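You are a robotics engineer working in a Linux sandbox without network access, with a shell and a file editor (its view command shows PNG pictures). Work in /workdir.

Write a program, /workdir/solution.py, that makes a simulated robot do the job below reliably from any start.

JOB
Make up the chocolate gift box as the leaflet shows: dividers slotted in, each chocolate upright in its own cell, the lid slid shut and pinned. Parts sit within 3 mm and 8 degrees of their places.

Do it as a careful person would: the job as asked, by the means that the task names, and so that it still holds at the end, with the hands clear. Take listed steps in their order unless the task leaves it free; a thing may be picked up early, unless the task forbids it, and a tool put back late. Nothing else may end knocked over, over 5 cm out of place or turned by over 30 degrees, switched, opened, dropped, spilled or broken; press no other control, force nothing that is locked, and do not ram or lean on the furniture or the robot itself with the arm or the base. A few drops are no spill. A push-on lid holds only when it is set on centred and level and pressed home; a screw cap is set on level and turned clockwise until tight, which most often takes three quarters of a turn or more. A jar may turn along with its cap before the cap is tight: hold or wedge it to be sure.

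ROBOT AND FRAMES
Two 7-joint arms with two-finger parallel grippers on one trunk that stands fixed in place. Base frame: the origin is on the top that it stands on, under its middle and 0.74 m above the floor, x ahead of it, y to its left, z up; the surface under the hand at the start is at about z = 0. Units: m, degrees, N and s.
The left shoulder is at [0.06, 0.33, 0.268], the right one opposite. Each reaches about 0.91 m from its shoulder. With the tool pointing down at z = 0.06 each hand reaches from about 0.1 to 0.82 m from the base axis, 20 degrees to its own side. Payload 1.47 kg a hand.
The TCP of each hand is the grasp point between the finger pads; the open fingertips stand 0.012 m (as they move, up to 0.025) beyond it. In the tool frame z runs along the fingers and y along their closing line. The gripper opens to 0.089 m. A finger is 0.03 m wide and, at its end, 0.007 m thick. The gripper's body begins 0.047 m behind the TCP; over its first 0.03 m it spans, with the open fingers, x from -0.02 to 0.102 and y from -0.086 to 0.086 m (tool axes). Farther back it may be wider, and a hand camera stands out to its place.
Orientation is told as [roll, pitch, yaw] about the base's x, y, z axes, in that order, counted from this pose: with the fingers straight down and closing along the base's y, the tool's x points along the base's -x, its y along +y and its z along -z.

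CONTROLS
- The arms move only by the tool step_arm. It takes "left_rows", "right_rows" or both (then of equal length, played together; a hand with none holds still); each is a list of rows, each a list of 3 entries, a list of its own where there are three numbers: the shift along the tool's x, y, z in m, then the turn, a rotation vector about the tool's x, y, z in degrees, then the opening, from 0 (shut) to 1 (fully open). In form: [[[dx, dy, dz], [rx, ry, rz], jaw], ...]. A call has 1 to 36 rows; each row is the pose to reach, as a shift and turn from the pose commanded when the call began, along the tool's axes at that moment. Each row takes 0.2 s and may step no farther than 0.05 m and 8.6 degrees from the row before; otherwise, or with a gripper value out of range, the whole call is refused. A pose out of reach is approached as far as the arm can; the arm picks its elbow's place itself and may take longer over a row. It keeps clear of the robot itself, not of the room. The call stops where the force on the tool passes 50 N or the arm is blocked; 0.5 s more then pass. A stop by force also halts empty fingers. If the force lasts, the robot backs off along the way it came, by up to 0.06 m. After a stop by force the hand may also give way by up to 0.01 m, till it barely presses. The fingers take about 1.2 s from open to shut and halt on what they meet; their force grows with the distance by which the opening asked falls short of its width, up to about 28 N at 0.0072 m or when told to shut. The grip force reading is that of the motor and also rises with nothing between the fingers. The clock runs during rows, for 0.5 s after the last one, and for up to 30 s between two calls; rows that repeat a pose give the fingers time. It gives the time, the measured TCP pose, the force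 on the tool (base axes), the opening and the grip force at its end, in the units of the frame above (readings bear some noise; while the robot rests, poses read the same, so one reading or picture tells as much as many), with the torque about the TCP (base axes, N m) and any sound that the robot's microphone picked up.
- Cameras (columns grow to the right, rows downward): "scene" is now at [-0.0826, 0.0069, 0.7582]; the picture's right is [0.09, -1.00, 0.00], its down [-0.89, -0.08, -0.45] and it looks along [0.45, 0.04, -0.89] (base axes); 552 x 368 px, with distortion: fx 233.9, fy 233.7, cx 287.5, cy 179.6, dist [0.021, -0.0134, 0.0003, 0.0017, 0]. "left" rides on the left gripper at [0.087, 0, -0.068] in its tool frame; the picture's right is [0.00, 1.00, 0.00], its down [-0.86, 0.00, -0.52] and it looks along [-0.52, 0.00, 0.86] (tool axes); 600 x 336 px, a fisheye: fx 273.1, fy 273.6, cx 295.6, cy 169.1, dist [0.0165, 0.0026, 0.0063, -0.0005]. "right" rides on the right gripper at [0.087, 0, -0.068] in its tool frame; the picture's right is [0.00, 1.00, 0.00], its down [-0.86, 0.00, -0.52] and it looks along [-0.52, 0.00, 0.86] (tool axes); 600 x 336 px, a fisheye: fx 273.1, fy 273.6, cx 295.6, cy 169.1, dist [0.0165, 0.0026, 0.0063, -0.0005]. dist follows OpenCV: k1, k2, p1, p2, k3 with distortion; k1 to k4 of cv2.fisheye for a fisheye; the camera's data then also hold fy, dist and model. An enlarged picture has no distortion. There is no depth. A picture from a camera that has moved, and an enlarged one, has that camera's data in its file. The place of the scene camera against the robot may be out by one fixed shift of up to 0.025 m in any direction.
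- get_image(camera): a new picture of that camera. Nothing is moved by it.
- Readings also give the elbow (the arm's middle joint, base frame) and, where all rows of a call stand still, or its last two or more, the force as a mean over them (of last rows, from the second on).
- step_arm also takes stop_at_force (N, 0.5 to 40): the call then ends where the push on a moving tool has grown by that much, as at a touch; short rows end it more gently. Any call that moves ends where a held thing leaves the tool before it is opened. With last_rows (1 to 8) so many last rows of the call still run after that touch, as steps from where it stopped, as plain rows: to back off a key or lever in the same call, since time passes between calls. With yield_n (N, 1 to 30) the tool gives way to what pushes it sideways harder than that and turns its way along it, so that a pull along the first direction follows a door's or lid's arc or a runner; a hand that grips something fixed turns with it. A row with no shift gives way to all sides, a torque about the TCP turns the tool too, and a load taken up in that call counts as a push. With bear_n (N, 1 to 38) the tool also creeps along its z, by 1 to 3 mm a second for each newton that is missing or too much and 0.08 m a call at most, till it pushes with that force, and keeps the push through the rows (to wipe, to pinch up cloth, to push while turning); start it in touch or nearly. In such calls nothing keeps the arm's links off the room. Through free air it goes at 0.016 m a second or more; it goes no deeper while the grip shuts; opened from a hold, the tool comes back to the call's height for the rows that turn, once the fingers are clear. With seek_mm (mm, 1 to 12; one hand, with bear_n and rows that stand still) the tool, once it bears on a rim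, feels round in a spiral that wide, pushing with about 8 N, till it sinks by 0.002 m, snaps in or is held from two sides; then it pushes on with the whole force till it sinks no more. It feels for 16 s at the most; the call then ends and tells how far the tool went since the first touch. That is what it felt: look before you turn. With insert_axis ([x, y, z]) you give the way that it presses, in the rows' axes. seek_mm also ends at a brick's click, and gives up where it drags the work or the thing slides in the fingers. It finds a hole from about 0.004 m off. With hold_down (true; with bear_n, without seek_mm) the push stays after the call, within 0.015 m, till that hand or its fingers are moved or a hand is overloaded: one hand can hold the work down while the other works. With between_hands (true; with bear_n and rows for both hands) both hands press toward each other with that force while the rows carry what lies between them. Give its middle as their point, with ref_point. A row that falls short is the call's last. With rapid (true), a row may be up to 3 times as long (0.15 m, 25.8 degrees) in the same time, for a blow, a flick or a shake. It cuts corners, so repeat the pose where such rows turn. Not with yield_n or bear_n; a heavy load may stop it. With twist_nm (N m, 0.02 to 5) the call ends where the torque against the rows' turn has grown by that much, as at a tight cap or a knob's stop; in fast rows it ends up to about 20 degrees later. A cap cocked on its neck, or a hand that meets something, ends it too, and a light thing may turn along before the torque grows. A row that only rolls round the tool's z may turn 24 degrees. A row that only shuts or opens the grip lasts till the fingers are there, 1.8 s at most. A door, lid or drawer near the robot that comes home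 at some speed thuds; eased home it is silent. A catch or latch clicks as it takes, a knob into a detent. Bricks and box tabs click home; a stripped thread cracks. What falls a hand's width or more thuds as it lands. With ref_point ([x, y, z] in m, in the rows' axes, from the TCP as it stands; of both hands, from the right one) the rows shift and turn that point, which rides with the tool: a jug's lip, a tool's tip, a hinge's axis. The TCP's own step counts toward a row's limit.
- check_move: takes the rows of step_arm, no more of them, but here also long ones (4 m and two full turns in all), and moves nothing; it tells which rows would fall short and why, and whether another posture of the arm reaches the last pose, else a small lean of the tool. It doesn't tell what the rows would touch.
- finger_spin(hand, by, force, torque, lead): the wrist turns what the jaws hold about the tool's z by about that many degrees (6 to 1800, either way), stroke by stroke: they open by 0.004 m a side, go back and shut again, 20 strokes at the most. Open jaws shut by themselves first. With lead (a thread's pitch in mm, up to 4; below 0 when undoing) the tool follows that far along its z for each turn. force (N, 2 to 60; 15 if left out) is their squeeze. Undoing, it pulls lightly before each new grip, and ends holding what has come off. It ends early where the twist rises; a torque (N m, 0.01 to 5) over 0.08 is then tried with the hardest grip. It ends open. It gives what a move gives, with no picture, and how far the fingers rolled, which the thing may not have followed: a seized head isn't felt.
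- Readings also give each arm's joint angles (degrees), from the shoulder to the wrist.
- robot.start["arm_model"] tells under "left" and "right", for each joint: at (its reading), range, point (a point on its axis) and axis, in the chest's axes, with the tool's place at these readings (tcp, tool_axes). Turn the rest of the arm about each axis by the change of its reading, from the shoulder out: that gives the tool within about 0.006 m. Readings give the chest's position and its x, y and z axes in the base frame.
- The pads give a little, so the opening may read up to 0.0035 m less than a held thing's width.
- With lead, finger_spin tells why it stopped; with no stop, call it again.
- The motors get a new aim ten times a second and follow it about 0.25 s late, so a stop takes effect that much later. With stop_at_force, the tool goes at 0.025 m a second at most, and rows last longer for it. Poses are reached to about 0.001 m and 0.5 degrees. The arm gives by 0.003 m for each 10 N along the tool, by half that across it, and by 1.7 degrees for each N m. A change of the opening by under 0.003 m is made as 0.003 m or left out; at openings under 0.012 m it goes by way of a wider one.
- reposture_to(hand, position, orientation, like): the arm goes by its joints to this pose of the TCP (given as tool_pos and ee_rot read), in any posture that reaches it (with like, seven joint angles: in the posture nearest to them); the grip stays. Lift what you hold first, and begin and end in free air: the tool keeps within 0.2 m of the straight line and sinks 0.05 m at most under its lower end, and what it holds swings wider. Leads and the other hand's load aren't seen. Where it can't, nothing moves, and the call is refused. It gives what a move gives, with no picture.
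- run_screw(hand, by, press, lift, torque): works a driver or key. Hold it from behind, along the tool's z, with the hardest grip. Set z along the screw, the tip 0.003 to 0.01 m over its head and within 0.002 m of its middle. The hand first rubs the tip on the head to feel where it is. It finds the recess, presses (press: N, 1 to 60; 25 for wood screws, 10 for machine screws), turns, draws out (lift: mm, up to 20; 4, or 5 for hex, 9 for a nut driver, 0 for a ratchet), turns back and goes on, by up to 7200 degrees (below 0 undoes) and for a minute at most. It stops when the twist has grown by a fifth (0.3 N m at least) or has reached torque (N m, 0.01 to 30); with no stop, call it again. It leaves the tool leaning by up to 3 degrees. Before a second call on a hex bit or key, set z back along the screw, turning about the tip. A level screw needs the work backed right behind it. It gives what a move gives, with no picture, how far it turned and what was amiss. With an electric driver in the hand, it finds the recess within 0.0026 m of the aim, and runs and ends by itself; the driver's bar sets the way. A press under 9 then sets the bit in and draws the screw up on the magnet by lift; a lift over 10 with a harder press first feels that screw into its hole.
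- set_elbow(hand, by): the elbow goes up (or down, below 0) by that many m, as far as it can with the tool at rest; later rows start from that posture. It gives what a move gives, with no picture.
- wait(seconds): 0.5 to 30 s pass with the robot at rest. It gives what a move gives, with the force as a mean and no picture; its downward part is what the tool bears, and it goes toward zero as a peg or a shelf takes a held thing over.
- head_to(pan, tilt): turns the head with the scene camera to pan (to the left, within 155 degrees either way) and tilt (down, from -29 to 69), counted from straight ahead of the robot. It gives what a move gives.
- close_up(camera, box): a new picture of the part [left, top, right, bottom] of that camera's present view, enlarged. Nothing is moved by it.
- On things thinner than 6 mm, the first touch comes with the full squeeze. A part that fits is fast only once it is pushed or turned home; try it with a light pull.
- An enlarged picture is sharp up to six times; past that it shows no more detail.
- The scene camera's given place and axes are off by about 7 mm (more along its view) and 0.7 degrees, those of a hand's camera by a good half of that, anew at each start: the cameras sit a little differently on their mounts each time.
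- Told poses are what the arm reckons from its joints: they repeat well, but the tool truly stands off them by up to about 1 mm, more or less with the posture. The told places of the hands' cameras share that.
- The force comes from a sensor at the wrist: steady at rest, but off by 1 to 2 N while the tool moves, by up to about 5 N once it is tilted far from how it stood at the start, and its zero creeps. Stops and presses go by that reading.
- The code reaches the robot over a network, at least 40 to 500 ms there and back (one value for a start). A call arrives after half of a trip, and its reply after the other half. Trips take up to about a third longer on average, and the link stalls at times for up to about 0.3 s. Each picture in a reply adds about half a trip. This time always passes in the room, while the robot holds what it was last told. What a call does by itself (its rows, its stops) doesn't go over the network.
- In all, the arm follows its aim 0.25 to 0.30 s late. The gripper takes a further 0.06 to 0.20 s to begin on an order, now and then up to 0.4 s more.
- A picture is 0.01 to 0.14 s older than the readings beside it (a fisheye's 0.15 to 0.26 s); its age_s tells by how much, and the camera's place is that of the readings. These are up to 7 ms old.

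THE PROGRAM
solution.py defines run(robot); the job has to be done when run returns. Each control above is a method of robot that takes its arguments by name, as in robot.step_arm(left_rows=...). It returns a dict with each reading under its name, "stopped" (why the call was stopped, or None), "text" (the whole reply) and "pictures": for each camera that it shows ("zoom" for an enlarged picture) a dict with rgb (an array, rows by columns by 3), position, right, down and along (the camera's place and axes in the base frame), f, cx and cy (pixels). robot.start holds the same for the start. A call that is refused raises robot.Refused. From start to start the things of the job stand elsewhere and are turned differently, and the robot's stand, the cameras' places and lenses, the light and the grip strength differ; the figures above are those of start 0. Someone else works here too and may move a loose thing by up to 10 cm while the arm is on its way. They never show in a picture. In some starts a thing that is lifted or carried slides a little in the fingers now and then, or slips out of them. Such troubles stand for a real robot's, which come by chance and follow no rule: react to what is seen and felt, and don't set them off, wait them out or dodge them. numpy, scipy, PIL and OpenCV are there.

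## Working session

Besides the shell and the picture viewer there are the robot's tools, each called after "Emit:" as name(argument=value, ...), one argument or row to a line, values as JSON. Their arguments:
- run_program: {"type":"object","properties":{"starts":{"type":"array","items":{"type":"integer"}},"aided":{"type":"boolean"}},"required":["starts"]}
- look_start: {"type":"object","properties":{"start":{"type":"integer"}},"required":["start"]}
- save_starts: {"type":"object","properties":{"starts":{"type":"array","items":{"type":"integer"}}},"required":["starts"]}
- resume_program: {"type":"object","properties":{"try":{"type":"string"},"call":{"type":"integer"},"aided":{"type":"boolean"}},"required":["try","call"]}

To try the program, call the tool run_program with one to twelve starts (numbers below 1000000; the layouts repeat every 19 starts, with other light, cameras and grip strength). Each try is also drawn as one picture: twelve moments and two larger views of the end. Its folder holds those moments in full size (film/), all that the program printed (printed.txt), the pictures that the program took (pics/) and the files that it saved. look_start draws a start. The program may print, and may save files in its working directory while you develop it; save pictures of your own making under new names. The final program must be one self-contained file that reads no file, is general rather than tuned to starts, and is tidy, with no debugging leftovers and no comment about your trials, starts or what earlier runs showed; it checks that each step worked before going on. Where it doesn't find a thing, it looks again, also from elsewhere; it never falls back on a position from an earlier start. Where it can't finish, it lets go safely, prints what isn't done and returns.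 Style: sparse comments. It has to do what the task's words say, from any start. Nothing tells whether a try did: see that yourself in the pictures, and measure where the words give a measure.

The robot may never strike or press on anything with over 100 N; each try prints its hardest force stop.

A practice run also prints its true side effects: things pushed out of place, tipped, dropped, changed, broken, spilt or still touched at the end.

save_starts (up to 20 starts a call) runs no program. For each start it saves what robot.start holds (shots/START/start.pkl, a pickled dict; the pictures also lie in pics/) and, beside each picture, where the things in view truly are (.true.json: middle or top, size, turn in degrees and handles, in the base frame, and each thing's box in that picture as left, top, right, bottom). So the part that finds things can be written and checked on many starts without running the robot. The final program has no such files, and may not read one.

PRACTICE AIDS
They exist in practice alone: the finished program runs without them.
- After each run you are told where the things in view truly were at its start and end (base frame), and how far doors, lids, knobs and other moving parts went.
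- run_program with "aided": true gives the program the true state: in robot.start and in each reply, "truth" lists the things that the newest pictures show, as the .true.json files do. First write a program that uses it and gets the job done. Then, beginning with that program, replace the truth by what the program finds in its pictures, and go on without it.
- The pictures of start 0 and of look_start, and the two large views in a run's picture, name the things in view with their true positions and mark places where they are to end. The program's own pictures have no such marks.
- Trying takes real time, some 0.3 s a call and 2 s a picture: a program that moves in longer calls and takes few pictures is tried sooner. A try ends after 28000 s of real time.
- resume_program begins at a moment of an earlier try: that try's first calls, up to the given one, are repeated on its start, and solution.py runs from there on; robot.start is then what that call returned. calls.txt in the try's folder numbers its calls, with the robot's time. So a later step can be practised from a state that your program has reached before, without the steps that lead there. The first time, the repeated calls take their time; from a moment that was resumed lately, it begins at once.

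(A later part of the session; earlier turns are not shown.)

```bash
cd /workdir && cat src/10_head.py src/15_shapes.py src/17_things.py src/20_arm.py
```

```text
"""Makes up the chocolate gift box: dividers, nine chocolates, sliding lid and lock pin.

Lengths are in metres and angles in degrees; a pose is a 4 x 4 matrix.
"""
import contextlib
import functools
import itertools
import math

import cv2
import numpy as np
from scipy import ndimage
from scipy.optimize import least_squares
from scipy.spatial.transform import Rotation

MM = 0.001
X, Y, Z = np.eye(3)


class Setback(Exception):
    """A step did not work; it may be tried again."""


class NoWay(Setback):
    """A hand cannot get to where it is wanted."""


# ---------------------------------------------------------------- geometry

def unit(v):
    v = np.asarray(v, float)
    return v / np.maximum(np.linalg.norm(v, axis=-1, keepdims=True), 1e-12)


def norm(v):
    return np.linalg.norm(v, axis=-1)


def wrap(angle, period=360):
    return (angle + period / 2) % period - period / 2


def heading(v):
    return np.degrees(np.arctan2(v[..., 1], v[..., 0]))


def toward(angle):
    return np.array([math.cos(math.radians(angle)), math.sin(math.radians(angle)), 0.0])


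def angle_between(a, b):
    return math.degrees(math.acos(np.clip(unit(a) @ unit(b), -1, 1)))


def rot(vector):
    return Rotation.from_rotvec(vector, degrees=True).as_matrix()


def rotvec(matrix):
    return Rotation.from_matrix(matrix).as_rotvec(degrees=True)


def upright_along(axis):
    """Axes whose z is the given one."""
    return rot(angle_between(Z, axis) * toward(heading(axis) + 90))


def pose(position=(0, 0, 0), axes=None):
    T = np.eye(4)
    T[:3, 3] = position
    if axes is not None:
        T[:3, :3] = axes
    return T


def flat_pose(x, y, yaw, z=0.0):
    return pose((x, y, z), rot(yaw * Z))


def inv(T):
    return pose(-T[:3, :3].T @ T[:3, 3], T[:3, :3].T)


def apply(T, points):
    return np.asarray(points) @ T[:3, :3].T + T[:3, 3]


def shifted(T, by):
    return pose(by) @ T


def turned(T, vector, about):
    return pose(about) @ pose(axes=rot(vector)) @ pose(-np.asarray(about)) @ T


def nudged(T, delta):
    """T moved by a shift and a rotation vector, both in its own axes."""
    return T @ pose(delta[:3], rot(delta[3:6]))


def offset(A, B):
    D = inv(A) @ B
    return np.r_[D[:3, 3], rotvec(D[:3, :3])]


def between(A, B, step=0.04, turn=8.0):
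    """Poses on the straight way from A (left out) to B."""
    d = offset(A, B)
    n = max(1, math.ceil(norm(d[:3]) / step), math.ceil(norm(d[3:]) / turn))
    return [nudged(A, d * (k + 1) / n) for k in range(n)]


def tool_axes(yaw, lean=0.0):
    """Fingers down, the camera on the side opposite to heading yaw; a positive lean raises the camera."""
    return rot(yaw * Z) @ rot(lean * Y) @ np.diag([-1.0, 1.0, -1.0])


def best_of(pairs):
    return max(pairs, key=lambda pair: pair[1])


def block(xs, ys, zs):
    """An axis-parallel block as its low and high corner, from ranges in mm."""
    return np.array([sorted(xs), sorted(ys), sorted(zs)], float).T * MM
# ---------------------------------------------------------------- shapes

def blocked(points, eye, blocks):
    """Which of the points are hidden from the eye by one of the blocks."""
    sight = (eye - points)[:, None]
    sight = np.where(abs(sight) < 1e-9, 1e-9, sight)
    a = (blocks[:, 0] + 0.15 * MM - points[:, None]) / sight
    b = (blocks[:, 1] - 0.15 * MM - points[:, None]) / sight
    enter, leave = np.minimum(a, b).max(2), np.maximum(a, b).min(2)
    return ((leave > np.maximum(enter, 0)) & (enter < 1)).any(1)


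class Solid:
    """A shape made of blocks, with points and directions along its edges."""

    def __init__(self, blocks, spacing=2.5 * MM):
        self.blocks = np.array(blocks)
        self.hulls = [np.array(list(itertools.product(*part.T))) for part in self.blocks]
        points, directions = [], []
        for part, hull in zip(self.blocks, self.hulls):
            for along, u, v in ((X, Y, Z), (Y, Z, X), (Z, X, Y)):
                length = (part[1] - part[0]) @ along
                count = max(3, round(length / np.sum(spacing * along)))
                run = np.outer((np.arange(count) + 0.5) / count * length, along)
                edge = (hull[hull @ along == part[0] @ along][:, None] + run).reshape(-1, 3)
                around = edge[:, None, None] + 0.05 * MM * np.array([u + v, u - v, v - u, -u - v])[:, None]
                filled = ((around > self.blocks[:, 0]) & (around < self.blocks[:, 1])).all(3).any(2)
                points.append(edge[filled.sum(1) % 2 == 1])
                directions.append(np.tile(along, (len(points[-1]), 1)))
        self.points, self.directions = np.concatenate(points), np.concatenate(directions)

    def edges(self, eye):
        """Points and directions on the edges that the eye sees."""
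        seen = ~blocked(self.points, eye, self.blocks)
        return self.points[seen], self.directions[seen]


class Lathe:
    """A shape that is round about its z axis, from pairs of height and radius in mm."""

    def __init__(self, *profile):
        self.z, self.r = np.array(profile).T * MM
        circle = rot(np.arange(0, 360, 12)[:, None] * Z) @ X
        self.rings = self.r[:, None, None] * circle + self.z[:, None, None] * Z
        self.points = self.rings.reshape(-1, 3)
        self.hulls = np.split(self.points, len(circle) * (1 + np.flatnonzero(np.diff(self.z) == 0)))
        self.blocks = np.array([(hull.min(0), hull.max(0)) for hull in self.hulls]) * (0.85, 0.85, 1)
        self.radius = self.r.max()

    def extent(self, cosine):
        """How far the shape reaches in directions at this cosine to its axis."""
        cosine = np.clip(cosine, -1, 1)[..., None]
        return (self.z * cosine + self.r * np.sqrt(1 - cosine ** 2)).max(-1)

    def edges(self, eye):
        """Points and directions on the outline, and on the rim of a flat end that faces the eye."""
        camera = inv(pose(eye, upright_along(-eye)))

        def flat(points):
            local = apply(camera, points)
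            return np.float32(local[:, :2] / local[:, 2:] * norm(eye) / MM)

        outlines = [hull[cv2.convexHull(flat(hull), returnPoints=False)[:, 0]] for hull in self.hulls]
        rims = [self.rings[k] for k, sign in ((0, -1), (-1, 1)) if self.r[k] > 8 * MM and sign * unit(eye - self.z[k] * Z)[2] > 0.2]
        points, directions = [], []
        for loop in outlines + rims:
            sides = np.roll(loop, -1, 0) - loop
            run = np.r_[0, np.cumsum(norm(flat(loop + sides) - flat(loop)))]
            part, k = np.modf(np.interp(np.arange(0, run[-1] - 0.1, 1.2), run, np.arange(len(run))))
            k = k.astype(int)
            along = loop[k] + part[:, None] * sides[k]
            covers = [flat(other) for other in outlines if other is not loop and len(outlines) > 1]
            free = [all(cv2.pointPolygonTest(cover, p, False) < 0 for cover in covers) for p in flat(along)]
            points.append(along[free])
            directions.append(unit(sides[k][free]))
        return np.concatenate(points), np.concatenate(directions)


def box_shape():
    blocks = [block((-80, 80), (-75.5, 75.5), (0, 5.1)),
              block((-80, -73.2), (-75.5, 75.5), (41.6, 45.8)), block((-80, -76.5), (-75.5, 75.5), (36.9, 41.6))]
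    for s in (-1, 1):
        blocks += [block((-80, 80), (s * 68.05, s * 75.5), (5.1, 36.9)),
                   block((s * 72.5, s * 80), (-68.05, 68.05), (5.1, 36.9)),
                   block((-76.5, 68), (s * 71.2, s * 75.5), (36.9, 41.6)),
                   block((68, 80), (s * 72.3, s * 75.5), (36.9, 41.6)),
                   block((-73.2, 68), (s * 68.65, s * 75.5), (41.6, 45.8))]
        blocks += [block(xs, (s * 64.55, s * 68.05), (5.1, 36.9)) for xs in ((-72.5, -25.5), (-21.5, 21.5), (25.5, 72.5))]
        blocks += [block((s * 69.05, s * 72.5), ys, (5.1, 36.9)) for ys in ((-64.55, -24), (-20, 20), (24, 64.55))]
    return Solid(blocks)


class Board(Solid):
    """A divider with chamfered corners; its two notches open upward (up = 1) or downward (-1)."""

    def __init__(self, half, notch, up):
        self.half, self.notches_on_top = half * MM, [notch * MM] * (up > 0)
        top = 9.85
        spans = ((-half, -notch - 2.1), (2.1 - notch, notch - 2.1), (notch + 2.1, half))
        super().__init__([block((-half, half), (-1.5, 1.5), (0, -up * top))] + [block(xs, (-1.5, 1.5), (0, up * top)) for xs in spans])
        end = [(half - 1, -top), (half, 1 - top), (half, top - 1), (half - 1, top), (notch + 3.1, top), (notch + 2.1, top - 1),
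               (notch + 2.1, -0.6), (notch - 2.1, -0.6), (notch - 2.1, top - 1), (notch - 3.1, top)]
        corners = np.array([(s * x, 0, up * z) for s in (1, -1) for x, z in end[::s]])[::up] * MM
        sides = np.roll(corners, -1, 0) - corners
        faces = np.cross(Y, unit(sides))
        marks = []
        for corner, side, face, face_before in zip(corners, sides, faces, np.roll(faces, 1, 0)):
            marks += [(corner + y * Y, Y, face, face_before) for y in np.linspace(-0.8, 0.8, 5) * MM]
            marks += [(corner + run * unit(side) + s * 1.5 * MM * Y, unit(side), face, s * Y)
                      for s in (-1, 1) for run in np.arange(2 * MM, norm(side), 4 * MM)]
        self.marks = np.array(marks).swapaxes(0, 1)

    def edges(self, eye):
        points, directions, *faces = self.marks
        seen = (np.array(faces) * unit(eye - points)).sum(2).max(0) > 0
        seen &= ~blocked(points + 1.5 * MM * unit(eye - points), eye, self.blocks)
        return points[seen], directions[seen]


def fingertip(gap):
    """How far the fingertips stand beyond the TCP at this opening."""
    return math.sqrt(0.055 ** 2 - (gap / 2 - 0.0089) ** 2) - 0.03


def hand_blocks(gap):
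    tip, g = fingertip(gap) / MM, gap / MM
    blocks = [block((-24, 24), (-46, 46), (-44, -77)), block((-34, 34), (-46, 46), (-77, -150)),
              block((-50, -30), (-18, 18), (-75, -110)), block((72, 103), (-14, 14), (-57, -92))]
    for s in (-1, 1):
        blocks += [block((-15, 15), (s * g / 2, s * (g / 2 + 7)), (tip, tip - 42)),
                   block((-9, 9), (s * (g / 2 + 7), s * (g / 2 + 14)), (tip - 7.5, tip - 42)),
                   block((-14, 14), (s * g / 2, s * (g / 2 + 30)), (tip - 42, tip - 56)),
                   block((-9, 9), (s * 20, s * (49 + 0.38 * g)), (tip - 56, -77))]
    return np.array(blocks)


@functools.cache
def hand_points(gap):
    """Points on the outside of the fingers, and of the rest of the hand."""
    blocks = hand_blocks(gap)
    slim = blocks[:, 1, 2] > 0
    return Solid(blocks[slim], 7 * MM).points, Solid(blocks[~slim], 20 * MM).points[::2]
# ---------------------------------------------------------------- the things

# Hue, saturation and lightness, once the table has been made its usual blue.
COLOURS = {
    "table": ((-180, -90), (0.06, 9), (-9, 9)),
    "glass": ((-150, -131), (0.06, 9), (-9, 9)),
    "pale": ((-180, 180), (0, 0.075), (-0.45, 9)),
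    "cream": ((35, 110), (0.065, 0.2), (-0.4, 9)),
    "red": ((-25, 14), (0.3, 9), (-9, 9)),
    "bark": ((-90, 60), (0.03, 0.35), (-9, -0.6)),
    "brown": ((14, 45), (0.12, 0.7), (-9, -0.1)),
    "wood": ((28, 57), (0.2, 0.75), (-9, 9)),
    "tan": ((55, 88), (0.16, 0.5), (-9, 9)),
    "gold": ((63, 90), (0.5, 9), (-9, 9)),
    "green": ((90, 135), (0.22, 9), (-9, 9)),
}


class Kind:
    """A kind of thing. Its looks from above, at height z, are patches of colour that stand out from their rims."""

    def __init__(self, name, shape, z, *patches):
        self.name, self.shape, self.z, self.patches = name, shape, z * MM, patches
        self.colours = patches[0][0] if patches else None


class Thing:
    def __init__(self, kind, T):
        self.kind, self.shape, self.T = kind, kind.shape, T

    @property
    def middle(self):
        return apply(self.T, (self.shape.points.min(0) + self.shape.points.max(0)) / 2)

    @property
    def tilt(self):
        return angle_between(self.T[:3, 2], Z)


def patch(colours, xs, ys, rim=0, weight=1.0, band=999):
    return colours, block(xs, ys, (0, 0))[:, :2], rim * MM, weight, band * MM


# A chocolate's origin is this far above its foot, the pin's is in its head.
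WAIST = 12 * MM


def chocolate(name, colours, *profile):
    return Kind(name, Lathe(*(np.array(profile) - (WAIST / MM, 0))), 16, patch(colours, (-12, 12), (-12, 12), 14))


def plain(name, colours, x, y, z):
    return Kind(name, Solid([block((-x, x), (-y, y), (0, z))]), z, patch(colours, (-x, x), (-y, y), 10))


# The box's x points to the side where the lid goes in, its y to the back row.
FLOOR, LEDGE, PIN_X = 5.1 * MM, 36.9 * MM, 74.3 * MM
BOX = Kind("box", box_shape(), 44, patch("wood", (-80, 80), (-75.5, 75.5), 10, band=7))
BAR = Kind("lid's bar", Solid([block((68.75, 79.85), (-70.8, 70.8), (3, 18))]), 15)
LID = Kind("lid", Solid([*BAR.shape.blocks, block((-75.5, 79.85), (-71, 71), (0, 3))]), 15,
           patch("wood", (68.75, 79.85), (-71, 71), 8), patch("glass", (-75, 65), (-71, 71), 20, 0.3))
LONG = Kind("long divider", Board(71.95, 23.5, 1), 3, patch("tan", (-72, 72), (-10, 10), 6))
SHORT = Kind("short divider", Board(67.45, 22, -1), 3, patch("tan", (-67.5, 67.5), (-10, 10), 6))
PIN = Kind("pin", Lathe((-41, 0.6), (-36.8, 2.35), (-12.7, 2.35), (-12.7, 4.9), (-6.7, 4.9), (-6.7, 8.8), (1.2, 9),
                        (4.6, 7.6), (6.8, 5.2)), 12, patch("red", (-7, 7), (-7, 7), 7))
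TOADSTOOL = chocolate("toadstool", "red", (0, 13.5), (1, 14), (13.4, 13.9), (19.1, 12.7), (24.7, 8.8), (27, 2.8))
MOSS = chocolate("moss", "green", (0, 10.2), (4.9, 13.8), (15.3, 14.1), (21.9, 11.6), (26, 4.5))
SNOWDROP = chocolate("snowdrop", "cream", (0, 14.1), (12.1, 14.1), (20.2, 9), (28, 1))
ACORN = chocolate("acorn", "gold brown bark", (0, 9.8), (3.5, 14.1), (12.2, 14.5), (20.4, 11.5), (25.8, 6.6), (29, 1.1))
STUMP = chocolate("stump", "bark brown wood tan", (0, 14.6), (23.5, 12.9), (24, 12.4))
DIVIDERS = LONG, SHORT
SMALL = PIN, TOADSTOOL, MOSS, SNOWDROP, ACORN, STUMP
RACK = plain("rack", "tan", 45, 81, 15.6)
RACK_FULL = plain("rack with dividers", "tan", 76, 81, 29)
SLAB = plain("slab", "pale", 85, 85, 12)
HOLDER = Kind("pin holder", Lathe((0, 24), (34, 24)), 32, patch("tan", (-20, 20), (-20, 20), 14))
LEAFLET = Kind("leaflet", Solid([block((0.64 * z, 195), (-212, 212), (z, z + 10)) for z in range(0, 260, 10)], 1.0), 0,
               patch("pale cream", (0, 20), (-210, 210)), patch("table", (-20, 0), (-210, 210)),
               patch("table", (0, 20), (215, 240), weight=0.4), patch("table", (0, 20), (-215, -240), weight=0.4))
MAST = Kind("mast", Solid([block((-65, 48), (-52, 52), (0, 62)), block((-60, 81), (-30, 30), (0, 112)),
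                           block((-120, 25), (-25, 25), (0, 900))], 1.0), 0)
ARM_BASE = Kind("arm base", Lathe((0, 57), (340, 57)), 0)
ARM_FOOT = Kind("arm foot", Lathe((0, 64), (12, 64)), 0)

# How far above its foot the fingertips hold a chocolate.
HOLDS = {TOADSTOOL: 9.5 * MM, MOSS: 9.5 * MM, SNOWDROP: 8.5 * MM, ACORN: 6.5 * MM, STUMP: 12 * MM}
DIVIDER_Z = FLOOR + 9.8 * MM
ROWS = {1: (TOADSTOOL, STUMP, SNOWDROP), 0: (SNOWDROP, ACORN, MOSS), -1: (MOSS, TOADSTOOL, STUMP)}
# The leaflet's steps: each part, and its place in the box's frame.
STEPS = [(LONG, flat_pose(0, y, 0, DIVIDER_Z)) for y in (0.022, -0.022)]
STEPS += [(SHORT, flat_pose(x, 0, 90, DIVIDER_Z)) for x in (-0.0235, 0.0235)]
STEPS += [(ROWS[j][i + 1], pose((0.047 * i, 0.044 * j, FLOOR + WAIST))) for j in ROWS for i in (-1, 1, 0)]
STEPS += [(LID, pose((0, 0, LEDGE))), (PIN, pose((PIN_X, 0, LEDGE + 30.7 * MM)))]
# ---------------------------------------------------------------- arms

FULL_OPENING = 0.0888
# Balls that cover an arm, from the shoulder to the camera.
BALL_RADII = np.array([60, 60, 55, 52, 60, 65, 65, 48, 45, 50, 50, 45, 42, 40, 50, 70, 40, 25]) * MM
WHOLE_ARM, UPPER_ARM, FOREARM, LOWER_ARM = slice(0, 18), slice(0, 4), slice(4, 9), slice(4, 14)
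WRIST_AND_HAND, CAMERA = slice(9, 18), slice(17, 18)


def tool_pose(reply, side):
    axes = Rotation.from_euler("xyz", reply[f"{side}_ee_rot"], degrees=True).as_matrix() @ tool_axes(0)
    return pose(reply[f"{side}_tool_pos"], axes)


def camera_pose(picture):
    axes = np.array([picture[name] for name in ("right", "down", "along")]).T
    return pose(picture["position"], rot(rotvec(axes)))


class Chain:
    """Kinematics of one arm, for many postures at once."""

    def __init__(self, start, side):
        model = start["arm_model"][side]
        chest = pose(start["chest position"], np.array(start["chest axes"]).T)
        self.at = np.array(model["at"])
        self.low, self.high = np.array(model["range"]).T
        self.points = apply(chest, model["point"])
        self.axes = unit(np.array(model["axis"]) @ chest[:3, :3].T)
        self.tool = chest @ pose(model["tcp"], rot(rotvec(np.array(model["tool_axes"]).T)))
        self.camera = inv(tool_pose(start, side)) @ camera_pose(start["pictures"][side])
        self.shoulder = self.points[0]
        self.sense = np.sign(self.axes[0, 2])

    def forward(self, q):
        """Tool poses, and a point and the axis of each joint."""
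        q = np.atleast_2d(q)
        T = np.tile(np.eye(4), (len(q), 1, 1))
        points, axes = [], []
        for point, axis, angle in zip(self.points, self.axes, (q - self.at).T):
            points.append(T[:, :3, :3] @ point + T[:, :3, 3])
            axes.append(T[:, :3, :3] @ axis)
            joint = np.tile(np.eye(4), (len(q), 1, 1))
            joint[:, :3, :3] = rot(angle[:, None] * axis)
            joint[:, :3, 3] = point - joint[:, :3, :3] @ point
            T = T @ joint
        return T @ self.tool, np.stack(points, 1), np.stack(axes, 1)

    def solve(self, goals, q, hold_swivel=False, rounds=8):
        """Postures near q for the goal poses, and whether they reach them."""
        goals = np.reshape(goals, (-1, 4, 4))
        q = np.array(np.broadcast_to(q, (len(goals), 7)), float)
        for k in range(rounds + 1):
            T, points, axes = self.forward(q)
            turn = np.radians(rotvec(goals[:, :3, :3] @ T[:, :3, :3].transpose(0, 2, 1)))
            miss = np.c_[goals[:, :3, 3] - T[:, :3, 3], 0.3 * turn]
            if k == rounds or abs(miss).max() < 2e-5:
                break
            J = np.concatenate([np.cross(axes, T[:, None, :3, 3] - points), 0.3 * axes], 2)
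            if hold_swivel:
                J[:, 2] = 0
            step = J @ np.linalg.solve(J.transpose(0, 2, 1) @ J + 1e-4 * np.eye(6), miss[..., None])
            step = np.degrees(step[..., 0])
            q += step / np.maximum(1, abs(step).max(1, keepdims=True) / 25)
        return q, norm(miss) < 0.5 * MM

    def posture(self, goals, swivel=0.0):
        """Elbow-up postures for the goal poses, with the third joint at swivel."""
        goals = np.reshape(goals, (-1, 4, 4))
        q = np.tile([0, 0, 0, 120, 0, 60, 0.0], (len(goals), 1))
        q[:, 2] = self.sense * np.asarray(swivel)
        q[:, 0] = self.sense * heading(goals[:, :3, 3] - 0.2 * goals[:, :3, 2] - self.shoulder) - q[:, 2]
        twist = Rotation.from_matrix(self.forward(q)[0][:, :3, :3].transpose(0, 2, 1) @ goals[:, :3, :3]).as_quat()
        q[:, 6] = self.sense * np.degrees(2 * np.arctan2(twist[:, 2], twist[:, 3]))
        q, reached = self.solve(goals, q, hold_swivel=True, rounds=20)
        q[:, 4::2] = wrap(q[:, 4::2])
        return q, reached

    def balls(self, q):
        """Tool poses, and the middles of the balls that cover the arm."""
        T, points, axes = self.forward(q)
        shoulder, elbow, wrist = points[:, 1], points[:, 3], points[:, 4]
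        _, side, up, out, fore, cuff, _ = self.sense * axes.swapaxes(0, 1)
        upper = [shoulder, shoulder + 0.06 * side, shoulder + 0.06 * side + 0.1 * up, shoulder + 0.19 * up]
        lower = [elbow, elbow - 0.1 * out, elbow - 0.1 * out + 0.07 * fore, wrist - 0.18 * fore,
                 wrist - 0.08 * fore - 0.05 * cuff, wrist - 0.05 * cuff, wrist]
        hand = [T[:, :3, 3] - back * T[:, :3, 2] for back in (0.245, 0.2, 0.155, 0.11, 0.06, 0.005)]
        return T, np.stack([*upper, *lower, *hand, T[:, :3, 3] + T[:, :3, :3] @ self.camera[:3, 3]], 1)

    def looking_at(self, target, distance, side, slant):
        """The tool pose at which the camera sees the target from a heading, at a slant from the vertical."""
        camera = pose(axes=tool_axes(side + 180, angle_between(self.camera[:3, 2], Z) - slant)) @ self.camera
        camera[:3, 3] = target - distance * camera[:3, 2]
        return camera @ inv(self.camera)

    def slack(self, q):
        """Degrees to the nearest joint limit; the elbow may fold nearly all the way."""
        return np.minimum(q - self.low, (self.high - q) * (1, 1, 1, 4, 1, 1, 1)).min(-1)


class Hand:
    """One arm with its gripper and camera."""

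    def __init__(self, robot, side):
        self.robot, self.side = robot, side
        self.chain = Chain(robot.start, side)
        # How far the camera and the joints truly stand from their told places.
        self.mount, self.offsets = np.eye(4), np.zeros(7)
        self.calibrated, self.table_tint = False, None
        # What the hand holds, in the tool's frame, and the tool's pose when it took it.
        self.load, self.taken_at = None, None
        self.read(robot.start)
        self.aim = self.T
        self.gap = self.opening
        self.trail = []

    def error(self, q):
        """What turns a told pose into the true one in this posture."""
        told, true = self.chain.forward([q, q + self.offsets])[0]
        return true @ inv(told)

    def read(self, reply):
        def value(name):
            return np.array(reply[f"{self.side}_{name}"], float)

        self.q = value("joint angles")
        self.T = self.error(self.q) @ tool_pose(reply, self.side)
        self.force, self.moment = value("wrist_force"), value("moment")
        self.opening, self.squeeze = float(value("opening")), float(value("grasp_force"))
        self.stopped = reply["stopped"]
        if self.load and ("left the tool" in (self.stopped or "") or self.opening < self.gap + 0.7 * MM):
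            name, self.load, self.aim = self.load.kind.name, None, self.T
            raise Setback(f"the {name} slipped out of the fingers")

    def move(self, *goals, step=0.04, turn=8.0, dwell=0, **options):
        """Straight moves through the goal poses; returns why they stopped, or None."""
        path = [self.aim]
        for goal in goals:
            path += between(path[-1], goal, step, turn)
        path = path[1:] + path[-1:] * dwell
        jaw = float(np.clip(self.gap / FULL_OPENING, 0, 1))
        for first in range(0, len(path), 36):
            part = path[first:first + 36]
            steps = (offset(self.aim, T) for T in part)
            rows = [[d[:3].tolist(), d[3:].tolist(), jaw] for d in steps]
            self.read(self.robot.step_arm(**{f"{self.side}_rows": rows}, **options))
            gave_way = "bear_n" in options or "yield_n" in options
            self.aim = self.T if self.stopped or gave_way else part[-1]
            if self.stopped:
                break
        return self.stopped

    def jaws(self, gap, dwell=1):
        self.gap = gap
        self.move(dwell=dwell)

    def rest(self, seconds=0.5):
        self.read(self.robot.wait(seconds=seconds))

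    def swing(self, goal, q):
        """A move by the joints to the goal pose, in posture q."""
        told = inv(self.error(q)) @ goal
        angles = Rotation.from_matrix(told[:3, :3] @ tool_axes(0).T).as_euler("xyz", degrees=True)
        self.read(self.robot.reposture_to(hand=self.side, position=told[:3, 3].tolist(),
                                          orientation=angles.tolist(), like=np.ravel(q).tolist()))
        self.aim = self.T if self.stopped else goal
        self.trail.append(q)
        return self.stopped

    def picture(self, direction=Z, spread=35.0):
        """An enlarged picture of all within spread degrees of a direction in the camera's axes."""
        lens = self.robot.start["pictures"][self.side]
        height, width = np.shape(lens["rgb"])[:2]
        middle = np.array([lens["cx"], lens["cy"]]) + lens["f"] * math.radians(angle_between(direction, Z)) * unit(direction[:2])
        half = np.array([max(50, lens["f"] * math.radians(spread)), 5])
        box = np.clip([middle - half, middle + half], 0, (width - 1, height - 1)).round().astype(int)
        return View(self, self.robot.close_up(camera=self.side, box=box.ravel().tolist())["pictures"]["zoom"])

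    def picture_of(self, target, radius):
        direction = apply(inv(self.T @ self.chain.camera @ self.mount), target)
        return self.picture(direction, math.degrees(math.atan2(radius, norm(direction))))
```

```bash
cd /workdir && cat src/30_vision.py src/35_round.py src/40_plan.py
```

```text
# ---------------------------------------------------------------- pictures

TABLE_TINT = np.array([-0.09, -0.12])


def sample(image, pixels):
    return cv2.remap(image, pixels.astype(np.float32), None, cv2.INTER_LINEAR, borderMode=cv2.BORDER_REPLICATE)


def raw_tones(image):
    red, green, blue = np.moveaxis(image, -1, 0)
    return np.stack([red - green, green - blue, green], -1)


def table_tint(views):
    """The tint of the table, the bluest large surface, as one camera shows it."""
    tones = np.concatenate([raw_tones(view.image[::4, ::4]).reshape(-1, 3) for view in views])
    tints = tones[tones[:, 2] > np.percentile(tones[:, 2], 20), :2]
    low, high = np.percentile(tints.sum(1), (10, 45))
    return np.median(tints[(tints.sum(1) > low) & (tints.sum(1) < high)], 0)


def coloured(tones, colours):
    values = heading(tones), norm(tones[..., :2]), tones[..., 2]
    return np.any([np.all([(v >= low) & (v <= high) for v, (low, high) in zip(values, COLOURS[name])], 0)
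                   for name in colours.split()], 0)


class View:
    """An enlarged picture from a hand's camera."""

    def __init__(self, hand, picture):
        self.hand, self.q = hand, hand.q
        fingers = hand_blocks(hand.opening) + [[-MM], [MM]]
        self.screens = [(hand.T, fingers[fingers[:, 0, 0] < 0.05])]
        self.told = camera_pose(picture)
        self.f, self.centre = picture["f"], np.array([picture["cx"], picture["cy"]])
        self.image = cv2.GaussianBlur(np.log(np.asarray(picture["rgb"], np.float32) + 4), (0, 0), 0.8)
        self.size = np.array(self.image.shape[1::-1])
        self.locate()

    def locate(self):
        self.T = self.hand.error(self.q) @ self.told @ self.hand.mount
        self.eye = self.T[:3, 3]
        return self.T

    def project(self, points):
        local = apply(inv(self.T), points)
        return local[..., :2] / np.maximum(local[..., 2:], MM) * self.f + self.centre

    def rays(self, pixels):
        flat = (pixels - self.centre) / self.f
        return unit(np.concatenate([flat, np.ones_like(flat[..., :1])], -1) @ self.T[:3, :3].T)

    def tones(self):
        """Red and yellow tint and lightness of each pixel; not a number where the hand is in the way."""
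        tones = raw_tones(self.image)
        tones[..., :2] += TABLE_TINT - self.hand.table_tint
        tones[(self.image.max(2) > math.log(253)) & (self.image.min(2) > math.log(225)), :2] = 0
        grid = np.stack(np.meshgrid(*[np.arange(2, n, 5.0) for n in self.size]), -1)
        seen = self.sees(self.eye + 0.2 * self.rays(grid.reshape(-1, 2))).reshape(grid.shape[:2])
        seen = cv2.resize(cv2.erode(np.uint8(seen), None), self.size, interpolation=cv2.INTER_NEAREST) > 0
        tones[~seen] = np.nan
        table = coloured(tones, "table")
        tones[..., 2] -= np.median(tones[table if table.mean() > 0.1 else seen, 2])
        return tones

    def sees(self, points, screens=()):
        """Which points are in the picture and not behind the hand or one of the screens (pose and blocks)."""
        pixels = self.project(points)
        seen = ((pixels > 4) & (pixels < self.size - 5)).all(1)
        for T, blocks in [*self.screens, *screens]:
            seen[seen] = ~blocked(apply(inv(T), points[seen]), apply(inv(T), self.eye), blocks)
        return seen

    def shows(self, colours, points):
        return coloured(sample(self.tones, self.project(points)[None])[0], colours)

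    def covered(self, things, margin):
        """The pixels that these things take up."""
        mask = np.zeros(self.image.shape[:2], np.uint8)
        for thing in things:
            width = max(1, round(2 * margin * self.f / norm(thing.T[:3, 3] - self.eye)))
            for hull in thing.shape.hulls:
                corners = np.minimum(apply(thing.T, hull), (np.inf, np.inf, 0.8 * self.eye[2]))
                if (apply(inv(self.T), corners)[:, 2] > 0.01).all():
                    outline = cv2.convexHull(np.int32(self.project(corners)))
                    cv2.polylines(cv2.fillConvexPoly(mask, outline, 1), [outline], True, 1, width)
        return mask > 0

    def nearest_edges(self, points, directions, reach):
        """For points on a model's edges: the planes of sight through the picture's edges nearby, in the camera's axes."""
        pixels = self.project(points)
        along = unit(self.project(points + 0.1 * MM * directions) - pixels)
        across = along[:, ::-1] * [-1, 1]
        radius = np.maximum(2, reach * self.f / norm(points - self.eye))[:, None]
        steps = np.arange(-math.ceil(radius.max()) - 2, radius.max() + 2.5, 0.5)
        line = pixels[:, None] + steps[:, None] * across[:, None]
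        profile = np.mean([sample(self.image, line + k * along[:, None]) for k in (-2, 0, 2)], 0)
        slope, steps = norm(profile[:, 2:] - profile[:, :-2]), steps[2:-2]
        before, here, after = slope[:, :-2], slope[:, 1:-1], slope[:, 2:]
        peak = (here >= before) & (here >= after) & (here > 0.03) & (abs(steps) <= radius)
        score = peak * np.minimum(here, 0.12) * np.exp(-(steps / radius) ** 2)
        at = np.arange(len(points)), score.argmax(1)
        fine = (before[at] - after[at]) / np.minimum(before[at] - 2 * here[at] + after[at], -1e-6)
        found = pixels + (steps[at[1]] + np.clip(fine / 4, -0.5, 0.5))[:, None] * across
        return unit(np.cross(self.rays(found), self.rays(found + along))) @ self.T[:3, :3], score[at] > 0


def fit_edges(views, shape, T, spread, reach=3 * MM, screens=()):
    """The pose near T that lays the shape's edges on those of the pictures, and the share of them that is found.

    spread is the doubt in T along and about its axes.
    """
    x = np.zeros(6)

    def placed(x):
        return nudged(T, x * spread)

    def misses(x):
        P = placed(x)
        return np.concatenate([(apply(inv(view.T) @ P, points) * normals).sum(1) for view, points, normals in matches])

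    for reach in np.geomspace(reach, 0.5 * MM, 7):
        P, matches, expected = placed(x), [], 0
        for view in views:
            points, directions = shape.edges(apply(inv(P), view.eye))
            seen = view.sees(apply(P, points), screens)
            if seen.any():
                normals, found = view.nearest_edges(apply(P, points[seen]), directions[seen] @ P[:3, :3].T, reach)
                matches.append((view, points[seen][found], normals[found]))
                expected += seen.sum()
        if not matches:
            return T, 0.0
        miss = misses(x)
        J = np.array([misses(x + 1e-3 * step) - miss for step in np.eye(len(x))]).T / 1e-3
        for _ in range(4):
            weight = 1 / (1 + (3 * miss / reach) ** 2) / (0.5 * MM) ** 2
            x = x - np.linalg.solve(J.T @ (J * weight[:, None]) + np.eye(len(x)), J.T @ (weight * miss) + x)
            miss = misses(x)
    return placed(x), float(np.sum(abs(miss) < 0.4 * MM) / expected)


class Mosaic:
    """A level plane at height z as it looks from above, pieced together from pictures."""

    def __init__(self, views, z, low, high, cell, without=()):
        self.cell = cell
        self.points = np.stack(np.meshgrid(*map(np.arange, low[:2], high[:2], [cell] * 2), [z], indexing="ij"), -1)[:, :, 0]
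        self.tones = np.full(self.points.shape, np.nan, np.float32)
        least = np.full(self.points.shape[:2], np.inf)
        for view in views:
            tones = np.where(view.covered(without, 4 * MM)[..., None], np.nan, view.tones)
            tones = sample(tones, view.project(self.points))
            grain = norm(self.points - view.eye) / view.f
            better = (grain < least) & np.isfinite(tones[..., 0])
            self.tones[better], least[better] = tones[better], grain[better]

    def erase(self, middle, radius):
        self.tones[norm((self.points - middle)[..., :2]) < radius] = np.nan

    def best_match(self, patches, yaws=(0,)):
        """The level pose at which the patches fit best, and how well (1 for a perfect patch)."""
        half = math.ceil(max(norm(abs(corners).max(0) + rim) for _, corners, rim, *_ in patches) / self.cell)
        around = np.moveaxis(np.mgrid[-half:half + 1, -half:half + 1], 0, -1) * self.cell
        masks = {colours: np.float32(coloured(self.tones, colours)) for colours, *_ in patches}

        def area(local, low, high):
            return np.clip(np.minimum(local - low, high - local) / self.cell + 0.5, 0, 1).prod(-1)

        best = None, -np.inf
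        for yaw in yaws:
            local = around @ rot(yaw * Z)[:2, :2]
            kernels = dict.fromkeys(masks, 0)
            for colours, (low, high), rim, weight, band in patches:
                whole = area(local, low, high)
                inside, ring = whole - area(local, low + band, high - band), area(local, low - rim, high + rim) - whole
                kernels[colours] += weight * (inside / inside.sum() - ring / max(ring.sum(), 1))
            score = sum(cv2.filter2D(masks[name], -1, kernels[name], borderType=cv2.BORDER_CONSTANT) for name in masks)
            if score.max() > best[1]:
                best = flat_pose(*self.points.reshape(-1, 3)[score.argmax(), :2], yaw), score.max()
        return best
# ---------------------------------------------------------------- round things in pictures

def spiral(count):
    """Directions spread evenly over the sphere."""
    z = np.linspace(1, -1, count)
    return np.array([math.sqrt(1 - h * h) * toward(137.508 * k) + h * Z for k, h in enumerate(z)])


DIRECTIONS = spiral(2500)
ROUND = (3 * MM, 3 * MM, 3 * MM, 8, 8, 0.01)


def level(T):
    """The same pose of a round thing, with its y axis level."""
    return pose(T[:3, 3], rot(heading(T[:3, 2]) * Z) @ rot(angle_between(T[:3, 2], Z) * Y))


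def outline(view, colours, middle, radius):
    """Lines of sight along the outline of the thing that is seen in the direction of middle."""
    tones = np.nan_to_num(view.tones[::2, ::2])
    pixels = np.stack(np.meshgrid(*[np.arange(0, n, 2) for n in view.size]), -1)
    away = norm(np.cross(view.rays(pixels), middle - view.eye)) / radius
    alike, solid = coloured(tones, colours), ~coloured(tones, "table")
    labels = np.uint8(np.select([alike & (away < 0.6), alike & (away < 1.3) | solid & (away < 0.8), away < 1.8],
                                [cv2.GC_FGD, cv2.GC_PR_FGD, cv2.GC_PR_BGD], cv2.GC_BGD))
    if np.sum(labels == cv2.GC_FGD) < 30:
        return None
    image = np.uint8(np.clip(128 + np.dstack([120 * np.tanh(2.5 * tones[..., :2]), 50 * tones[..., 2]]), 0, 255))
    cv2.grabCut(image, labels, None, np.zeros((1, 65)), np.zeros((1, 65)), 4, cv2.GC_INIT_WITH_MASK)
    mask = cv2.morphologyEx(labels & 1, cv2.MORPH_OPEN, cv2.getStructuringElement(cv2.MORPH_ELLIPSE, (7, 7)))
    contours = cv2.findContours(mask, cv2.RETR_EXTERNAL, cv2.CHAIN_APPROX_NONE)[0]
    return view.rays(2.0 * max(contours, key=len)[:, 0]) if contours else None


def tangent_planes(view, rays, distance, screens):
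    """Outward normals of the planes of sight that graze an outline where nothing stands in front of it."""
    sight = unit(rays.mean(0))
    around = rot(np.arange(0, 360, 5)[:, None] * sight) @ unit(np.cross(sight, view.T[:3, 0]))
    reach = rays / (rays @ sight)[:, None] @ around.T
    beside = view.eye + distance * rays[reach.argmax(0)] + 1.2 * MM * around
    return unit(around - reach.max(0)[:, None] * sight)[view.sees(beside, screens)]


def fit_tangents(shape, normals, eyes, axes):
    """For each direction of a round shape's axis: its foot's place between the planes, and the share that it touches."""
    wanted = (normals * eyes).sum(1) - shape.extent(axes @ normals.T)
    weight = np.ones_like(wanted)
    for tolerance in np.geomspace(3 * MM, 0.35 * MM, 8):
        weighted = weight[:, None] * normals.T
        feet = np.linalg.solve(weighted @ normals + 1e-9 * np.eye(3), weighted @ wanted[..., None])[..., 0]
        weight = 1 / (1 + ((feet @ normals.T - wanted) / tolerance) ** 2)
    return feet, weight.mean(1)


def pin_guesses(views, middles):
    """For each direction of the pin's axis: its head's place, and how much the pictures show a shaft there."""
    across = [np.eye(3) - np.outer(*[unit(middle - view.eye)] * 2) for view, middle in zip(views, middles)]
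    head = np.linalg.solve(sum(across), sum(a @ view.eye for a, view in zip(across, views)))
    shaft = head - DIRECTIONS[:, None] * np.linspace(0.015, 0.036, 8)[:, None]
    scores = 0
    for view in views:
        slope = cv2.morphologyEx(view.image, cv2.MORPH_GRADIENT, np.ones((9, 9))).max(2)
        side = 2.35 * MM * unit(np.cross(DIRECTIONS, head - view.eye))[:, None]
        edged = sum(np.minimum(sample(slope, view.project(shaft + sign * side)), 0.25) for sign in (-1, 1))
        scores += ((0.3 + edged) * coloured(sample(view.tones, view.project(shaft)), "tan wood cream")).mean(1)
    return np.tile(head, (len(DIRECTIONS), 1)), scores / len(views) / 2


def outline_near(view, kind, near, radius=0.035):
    T, score = Mosaic([view], near[2], near - radius, near + radius, MM).best_match(kind.patches)
    rays = outline(view, kind.colours, T[:3, 3] + near[2] * Z, kind.shape.radius) if score > 0.2 else None
    if rays is None:
        raise Setback(f"the {kind.name} is not where it was")
    return rays


def fit_round(views, outlines, kind, near, screens):
    """The pose of a chocolate or the pin, the share of its edges that is found, and its lead over other poses."""
    if kind is PIN:
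        places, scores = pin_guesses(views, [view.eye + rays.mean(0) for view, rays in zip(views, outlines)])
    else:
        normals = [tangent_planes(view, rays, norm(near - view.eye), screens) for view, rays in zip(views, outlines)]
        eyes = np.repeat([view.eye for view in views], [len(n) for n in normals], 0)
        places, scores = fit_tangents(kind.shape, np.concatenate(normals), eyes, DIRECTIONS)
    picks = [0]
    for _ in range(5):
        picks.append(np.where((DIRECTIONS @ DIRECTIONS[picks].T).max(1) < (0.997 if kind is PIN else 0.95), scores, 0).argmax())
    fits = []
    for k in picks:
        T, share = fit_edges(views, kind.shape, pose(places[k], upright_along(DIRECTIONS[k])), ROUND, 2 * MM, screens)
        fits.append((share + scores[(DIRECTIONS @ T[:3, 2]) > 0.995].max(), share, T))
    best, share, T = max(fits, key=lambda fit: fit[0])
    return T, share, best - max([score for score, _, other in fits if angle_between(other[:3, 2], T[:3, 2]) > 20], default=0)
# ---------------------------------------------------------------- moving about

ALL_ROUND = unit([v for v in itertools.product((-1, 0, 1), (-1, 0, 1), (-1, 0)) if any(v)])
TUCKED = np.array([0, -35, 0, 132, 0, 83, 0.0])


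class Room:
    """What is known to stand where, as a map of heights with a cell for each mm."""

    CORNER, CELLS = np.array([-0.6, -1.3]), (1700, 2600)

    def __init__(self, hands):
        self.fixtures = [Thing(MAST, pose())]
        self.fixtures += [Thing(kind, pose(hand.chain.shoulder * (1, 1, 0))) for hand in hands for kind in (ARM_BASE, ARM_FOOT)]
        self.things = []
        self.low, self.high = np.array([-0.06, -1.0]), np.array([0.95, 1.0])
        self.maps = {}

    def all(self, *kinds):
        return [thing for thing in self.things if thing.kind in kinds]

    def cells(self, points):
        return np.clip(np.round((points[..., :2] - self.CORNER) / MM), 0, np.subtract(self.CELLS, 1)).astype(np.int32)

    def heights(self, margin, without):
        things = [thing for thing in self.fixtures + self.things if thing not in without]
        key = margin, self.low.tobytes(), self.high.tobytes(), *(thing.T.tobytes() for thing in things)
        if key not in self.maps:
            # Walls to the right of the table and behind it; what has not been seen may be tall.
            heights = np.full(self.CELLS, 0 if self.things else 270, np.int16)
            (_, right), (far, left) = self.cells(self.low), self.cells(self.high)
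            heights[:, left + 30:] = 270
            heights[:, :right] = heights[far:] = 2000
            hulls = [apply(thing.T, hull) for thing in things for hull in thing.shape.hulls]
            for hull in sorted(hulls, key=lambda hull: hull[:, 2].max()):
                outline, top = cv2.convexHull(self.cells(hull)[:, ::-1].copy()), round(hull[:, 2].max() / MM)
                cv2.polylines(cv2.fillConvexPoly(heights, outline, top), [outline], True, top, max(1, round(2 * margin / MM)))
            self.maps = dict([*self.maps.items()][-7:] + [(key, heights)])
        return self.maps[key]

    def headroom(self, points, margin=0.0, without=()):
        """How far each point is above whatever stands within margin of it."""
        cells = self.cells(points)
        return points[..., 2] - self.heights(margin, without)[cells[..., 0], cells[..., 1]] * MM


def carried(poses, points):
    """The points of the tool's frame at each of the tool poses."""
    return points @ poses[:, :3, :3].transpose(0, 2, 1) + poses[:, None, :3, 3]


def raised(poses, by):
    """Tool poses moved upward in the plane between the fingers."""
    poses = np.array(poses)
    across = poses[..., :3, 1]
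    poses[..., :3, 3] += by * unit(Z - across[..., 2:] * across)
    return poses


class Mover:
    """Moves one arm at a time, clear of the room and of the other arm."""

    def __init__(self, robot):
        self.robot = robot
        self.hands = self.right, self.left = Hand(robot, "right"), Hand(robot, "left")
        self.room = Room(self.hands)

    def other(self, hand):
        return self.left if hand is self.right else self.right

    def hands_for(self, point):
        """Both hands, first the one that works more easily at this point."""
        def effort(hand):
            past_mast = norm(np.linspace(hand.chain.shoulder, point)[:, :2]).min() < min(0.13, norm(point[:2]) - 0.01)
            return abs(norm((point - hand.chain.shoulder)[:2]) - 0.35) + 0.15 * past_mast

        return sorted(self.hands, key=effort)

    def hand_clear(self, poses, gap, margin=12 * MM, above=12 * MM, without=()):
        fingers, body = hand_points(round(gap, 3))
        clear = self.room.headroom(carried(poses, fingers), margin, without).min(1) > above
        clear[clear] = self.room.headroom(carried(poses[clear], body), max(margin, 6 * MM), without).min(1) > max(above, 5 * MM)
        return clear

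    def arm_clear(self, hand, q, other_q, margin=15 * MM):
        T, balls = hand.chain.balls(q)
        skin = balls[:, LOWER_ARM, None] + (BALL_RADII[LOWER_ARM, None, None] + margin) * ALL_ROUND
        clear = self.room.headroom(skin).min((1, 2)) > 0
        others = self.other(hand).chain.balls(other_q)[1]
        for a, b, theirs in ((WHOLE_ARM, WHOLE_ARM, others), (WRIST_AND_HAND, UPPER_ARM, balls), (CAMERA, FOREARM, balls)):
            gaps = norm(balls[:, a, None] - theirs[:, None, b]) - BALL_RADII[a, None] - BALL_RADII[b]
            clear &= gaps.min((1, 2)) > margin
        return clear

    def postures(self, hand, poses, other_q=None):
        """For each tool pose a posture with the arm clear, or NaN."""
        other_q = self.parking(self.other(hand)) if other_q is None else other_q
        postures = np.full((len(poses), 7), np.nan)
        for swivel in (0, 30, -30, 60, -60):
            todo = np.flatnonzero(np.isnan(postures[:, 0]))
            if len(todo):
                q, good = hand.chain.posture(poses[todo], swivel)
                good &= (hand.chain.slack(q) > 8) & (abs(q[:, 5]) > 12) & (q[:, 3] > 35) & self.arm_clear(hand, q, other_q)
                postures[todo[good]] = q[good]
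        return postures

    def parking(self, hand):
        """The folded posture that is turned farthest out of the way."""
        q = np.tile(TUCKED, (10, 1))
        q[:, 0] = np.arange(-80, 20, 10)
        balls = hand.chain.balls(q)[1][:, LOWER_ARM.start:]
        free = (balls[..., 1] - BALL_RADII[LOWER_ARM.start:]).min(1) > self.room.low[1] + 0.045
        return q[free.argmax() if free.any() else -1]

    def way_clear(self, hand, a, b):
        count = max(2, math.ceil(abs(b - a).max() / 2.5))
        q = a + np.linspace(0, 1, count + 1)[1:-1, None] * (b - a)
        T = hand.chain.forward(q)[0]
        clear = self.arm_clear(hand, q, self.other(hand).q, 7 * MM)
        clear[:3] = True
        start, end = hand.chain.forward([a, b])[0][:, :3, 3]
        clear &= norm(T[:, None, :3, 3] - np.linspace(start, end)).min(1) < 0.17
        clear &= T[:, 2, 3] > min(start[2], end[2]) - 0.04
        clear &= self.hand_clear(T, hand.gap, 6 * MM, 8 * MM)
        if hand.load:
            clear &= self.room.headroom(carried(T @ hand.load.T, hand.load.shape.points), 6 * MM).min(1) > 8 * MM
        return clear.all()

    def route(self, hand, q, refused):
        """Postures by way of which the arm gets to q, or None."""
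        def stages(q):
            lifted, reached = hand.chain.solve([shifted(hand.chain.forward(q)[0][0], up * Z) for up in (0.06, 0.16)], q)
            tucked = np.r_[q[0] + q[2], TUCKED[1:6], q[6]]
            return [*lifted[reached & (hand.chain.slack(lifted) > 3)], tucked]

        back = hand.trail[-2:-4:-1] if refused else []
        out, into = stages(hand.q), stages(q)[::-1]
        stops = [stop for stop in (*back, *out, (out[-1] + into[0]) / 2, *into) if all(norm(stop - other) > 2 for other in refused)]
        stops = [hand.q, *stops, q]
        clear = functools.cache(lambda i, j: self.way_clear(hand, stops[i], stops[j]))
        for count in range(6):
            for via in itertools.combinations(range(1, len(stops) - 1), count):
                if all(clear(i, j) for i, j in itertools.pairwise((0, *via, len(stops) - 1))):
                    return [stops[k] for k in via] + [q]
        return None

    def follow(self, hand, goal, q):
        """Takes the hand through free air to the goal; tells whether it got there."""
        refused = []
        while len(refused) < 5 and (route := self.route(hand, q, refused)):
            try:
                for stop in route:
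                    if hand.swing(goal if stop is q else hand.chain.forward(stop)[0][0], stop):
                        raise Setback(f"the {hand.side} arm was stopped on its way")
                return norm(offset(goal, hand.T)[:3]) < 5 * MM
            except self.robot.Refused:
                if stop is q:
                    break
                refused.append(stop)
        return False

    def park(self, hand):
        q = self.parking(hand)
        if abs(hand.q - q)[[1, 3, 5]].max() > 8 or abs((hand.q - q)[[0, 2]].sum()) > 8:
            q[6] = np.clip(hand.q[6], -150, 150)
            self.follow(hand, hand.chain.forward(q)[0][0], q)

    def reach(self, hand, poses, costs=0.0, above=0.0, gap=None):
        """Takes the hand to the cheapest and nearest of the poses, or that far above it; returns its number."""
        poses, costs, gap = np.array(poses), costs + np.zeros(len(poses)), hand.gap if gap is None else gap
        order = np.argsort(costs, kind="stable")[:np.isfinite(costs).sum()]
        failed = []
        for batch in np.split(order, range(200, len(order), 200)):
            batch = batch[self.hand_clear(raised(poses[batch], above), gap, 7 * MM, 9 * MM)]
            postures = self.postures(hand, poses[batch])
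            efforts = costs[batch] + (abs(postures - hand.q) * (1, 1, 1, 1, 1, 1, 0.5)).max(1) / 90 + abs(postures[:, 2]) / 60
            for k in np.argsort(efforts)[:np.isfinite(efforts).sum()]:
                if len(failed) > 15 or any(abs(postures[k] - other).max() < 12 for other in failed):
                    continue
                goal = raised(poses[batch[k]], above)
                q, reached = hand.chain.solve(goal, postures[k])
                if reached[0] and hand.chain.slack(q[0]) > 4:
                    self.park(self.other(hand))
                    if gap != hand.gap:
                        hand.jaws(gap)
                    if self.follow(hand, goal, q[0]):
                        return batch[k]
                    failed.append(postures[k])
        raise NoWay(f"the {hand.side} hand finds no free way")

    def look(self, hand, target, radius, distance, slants=(0,), cost=lambda eye, side: 0):
        """A picture of all within radius of the target, at one of the slants from the vertical."""
        poses, costs = [], []
        for (rank, slant), side, extra in itertools.product(enumerate(slants), range(0, 360, 15), (0, 0.05)):
            poses.append(hand.chain.looking_at(target, distance + extra, side, slant))
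            costs.append(rank + 20 * extra + cost((poses[-1] @ hand.chain.camera)[:3, 3], side))
        self.reach(hand, poses, np.array(costs), gap=FULL_OPENING)
        hand.rest()
        return hand.picture_of(target, radius)
```

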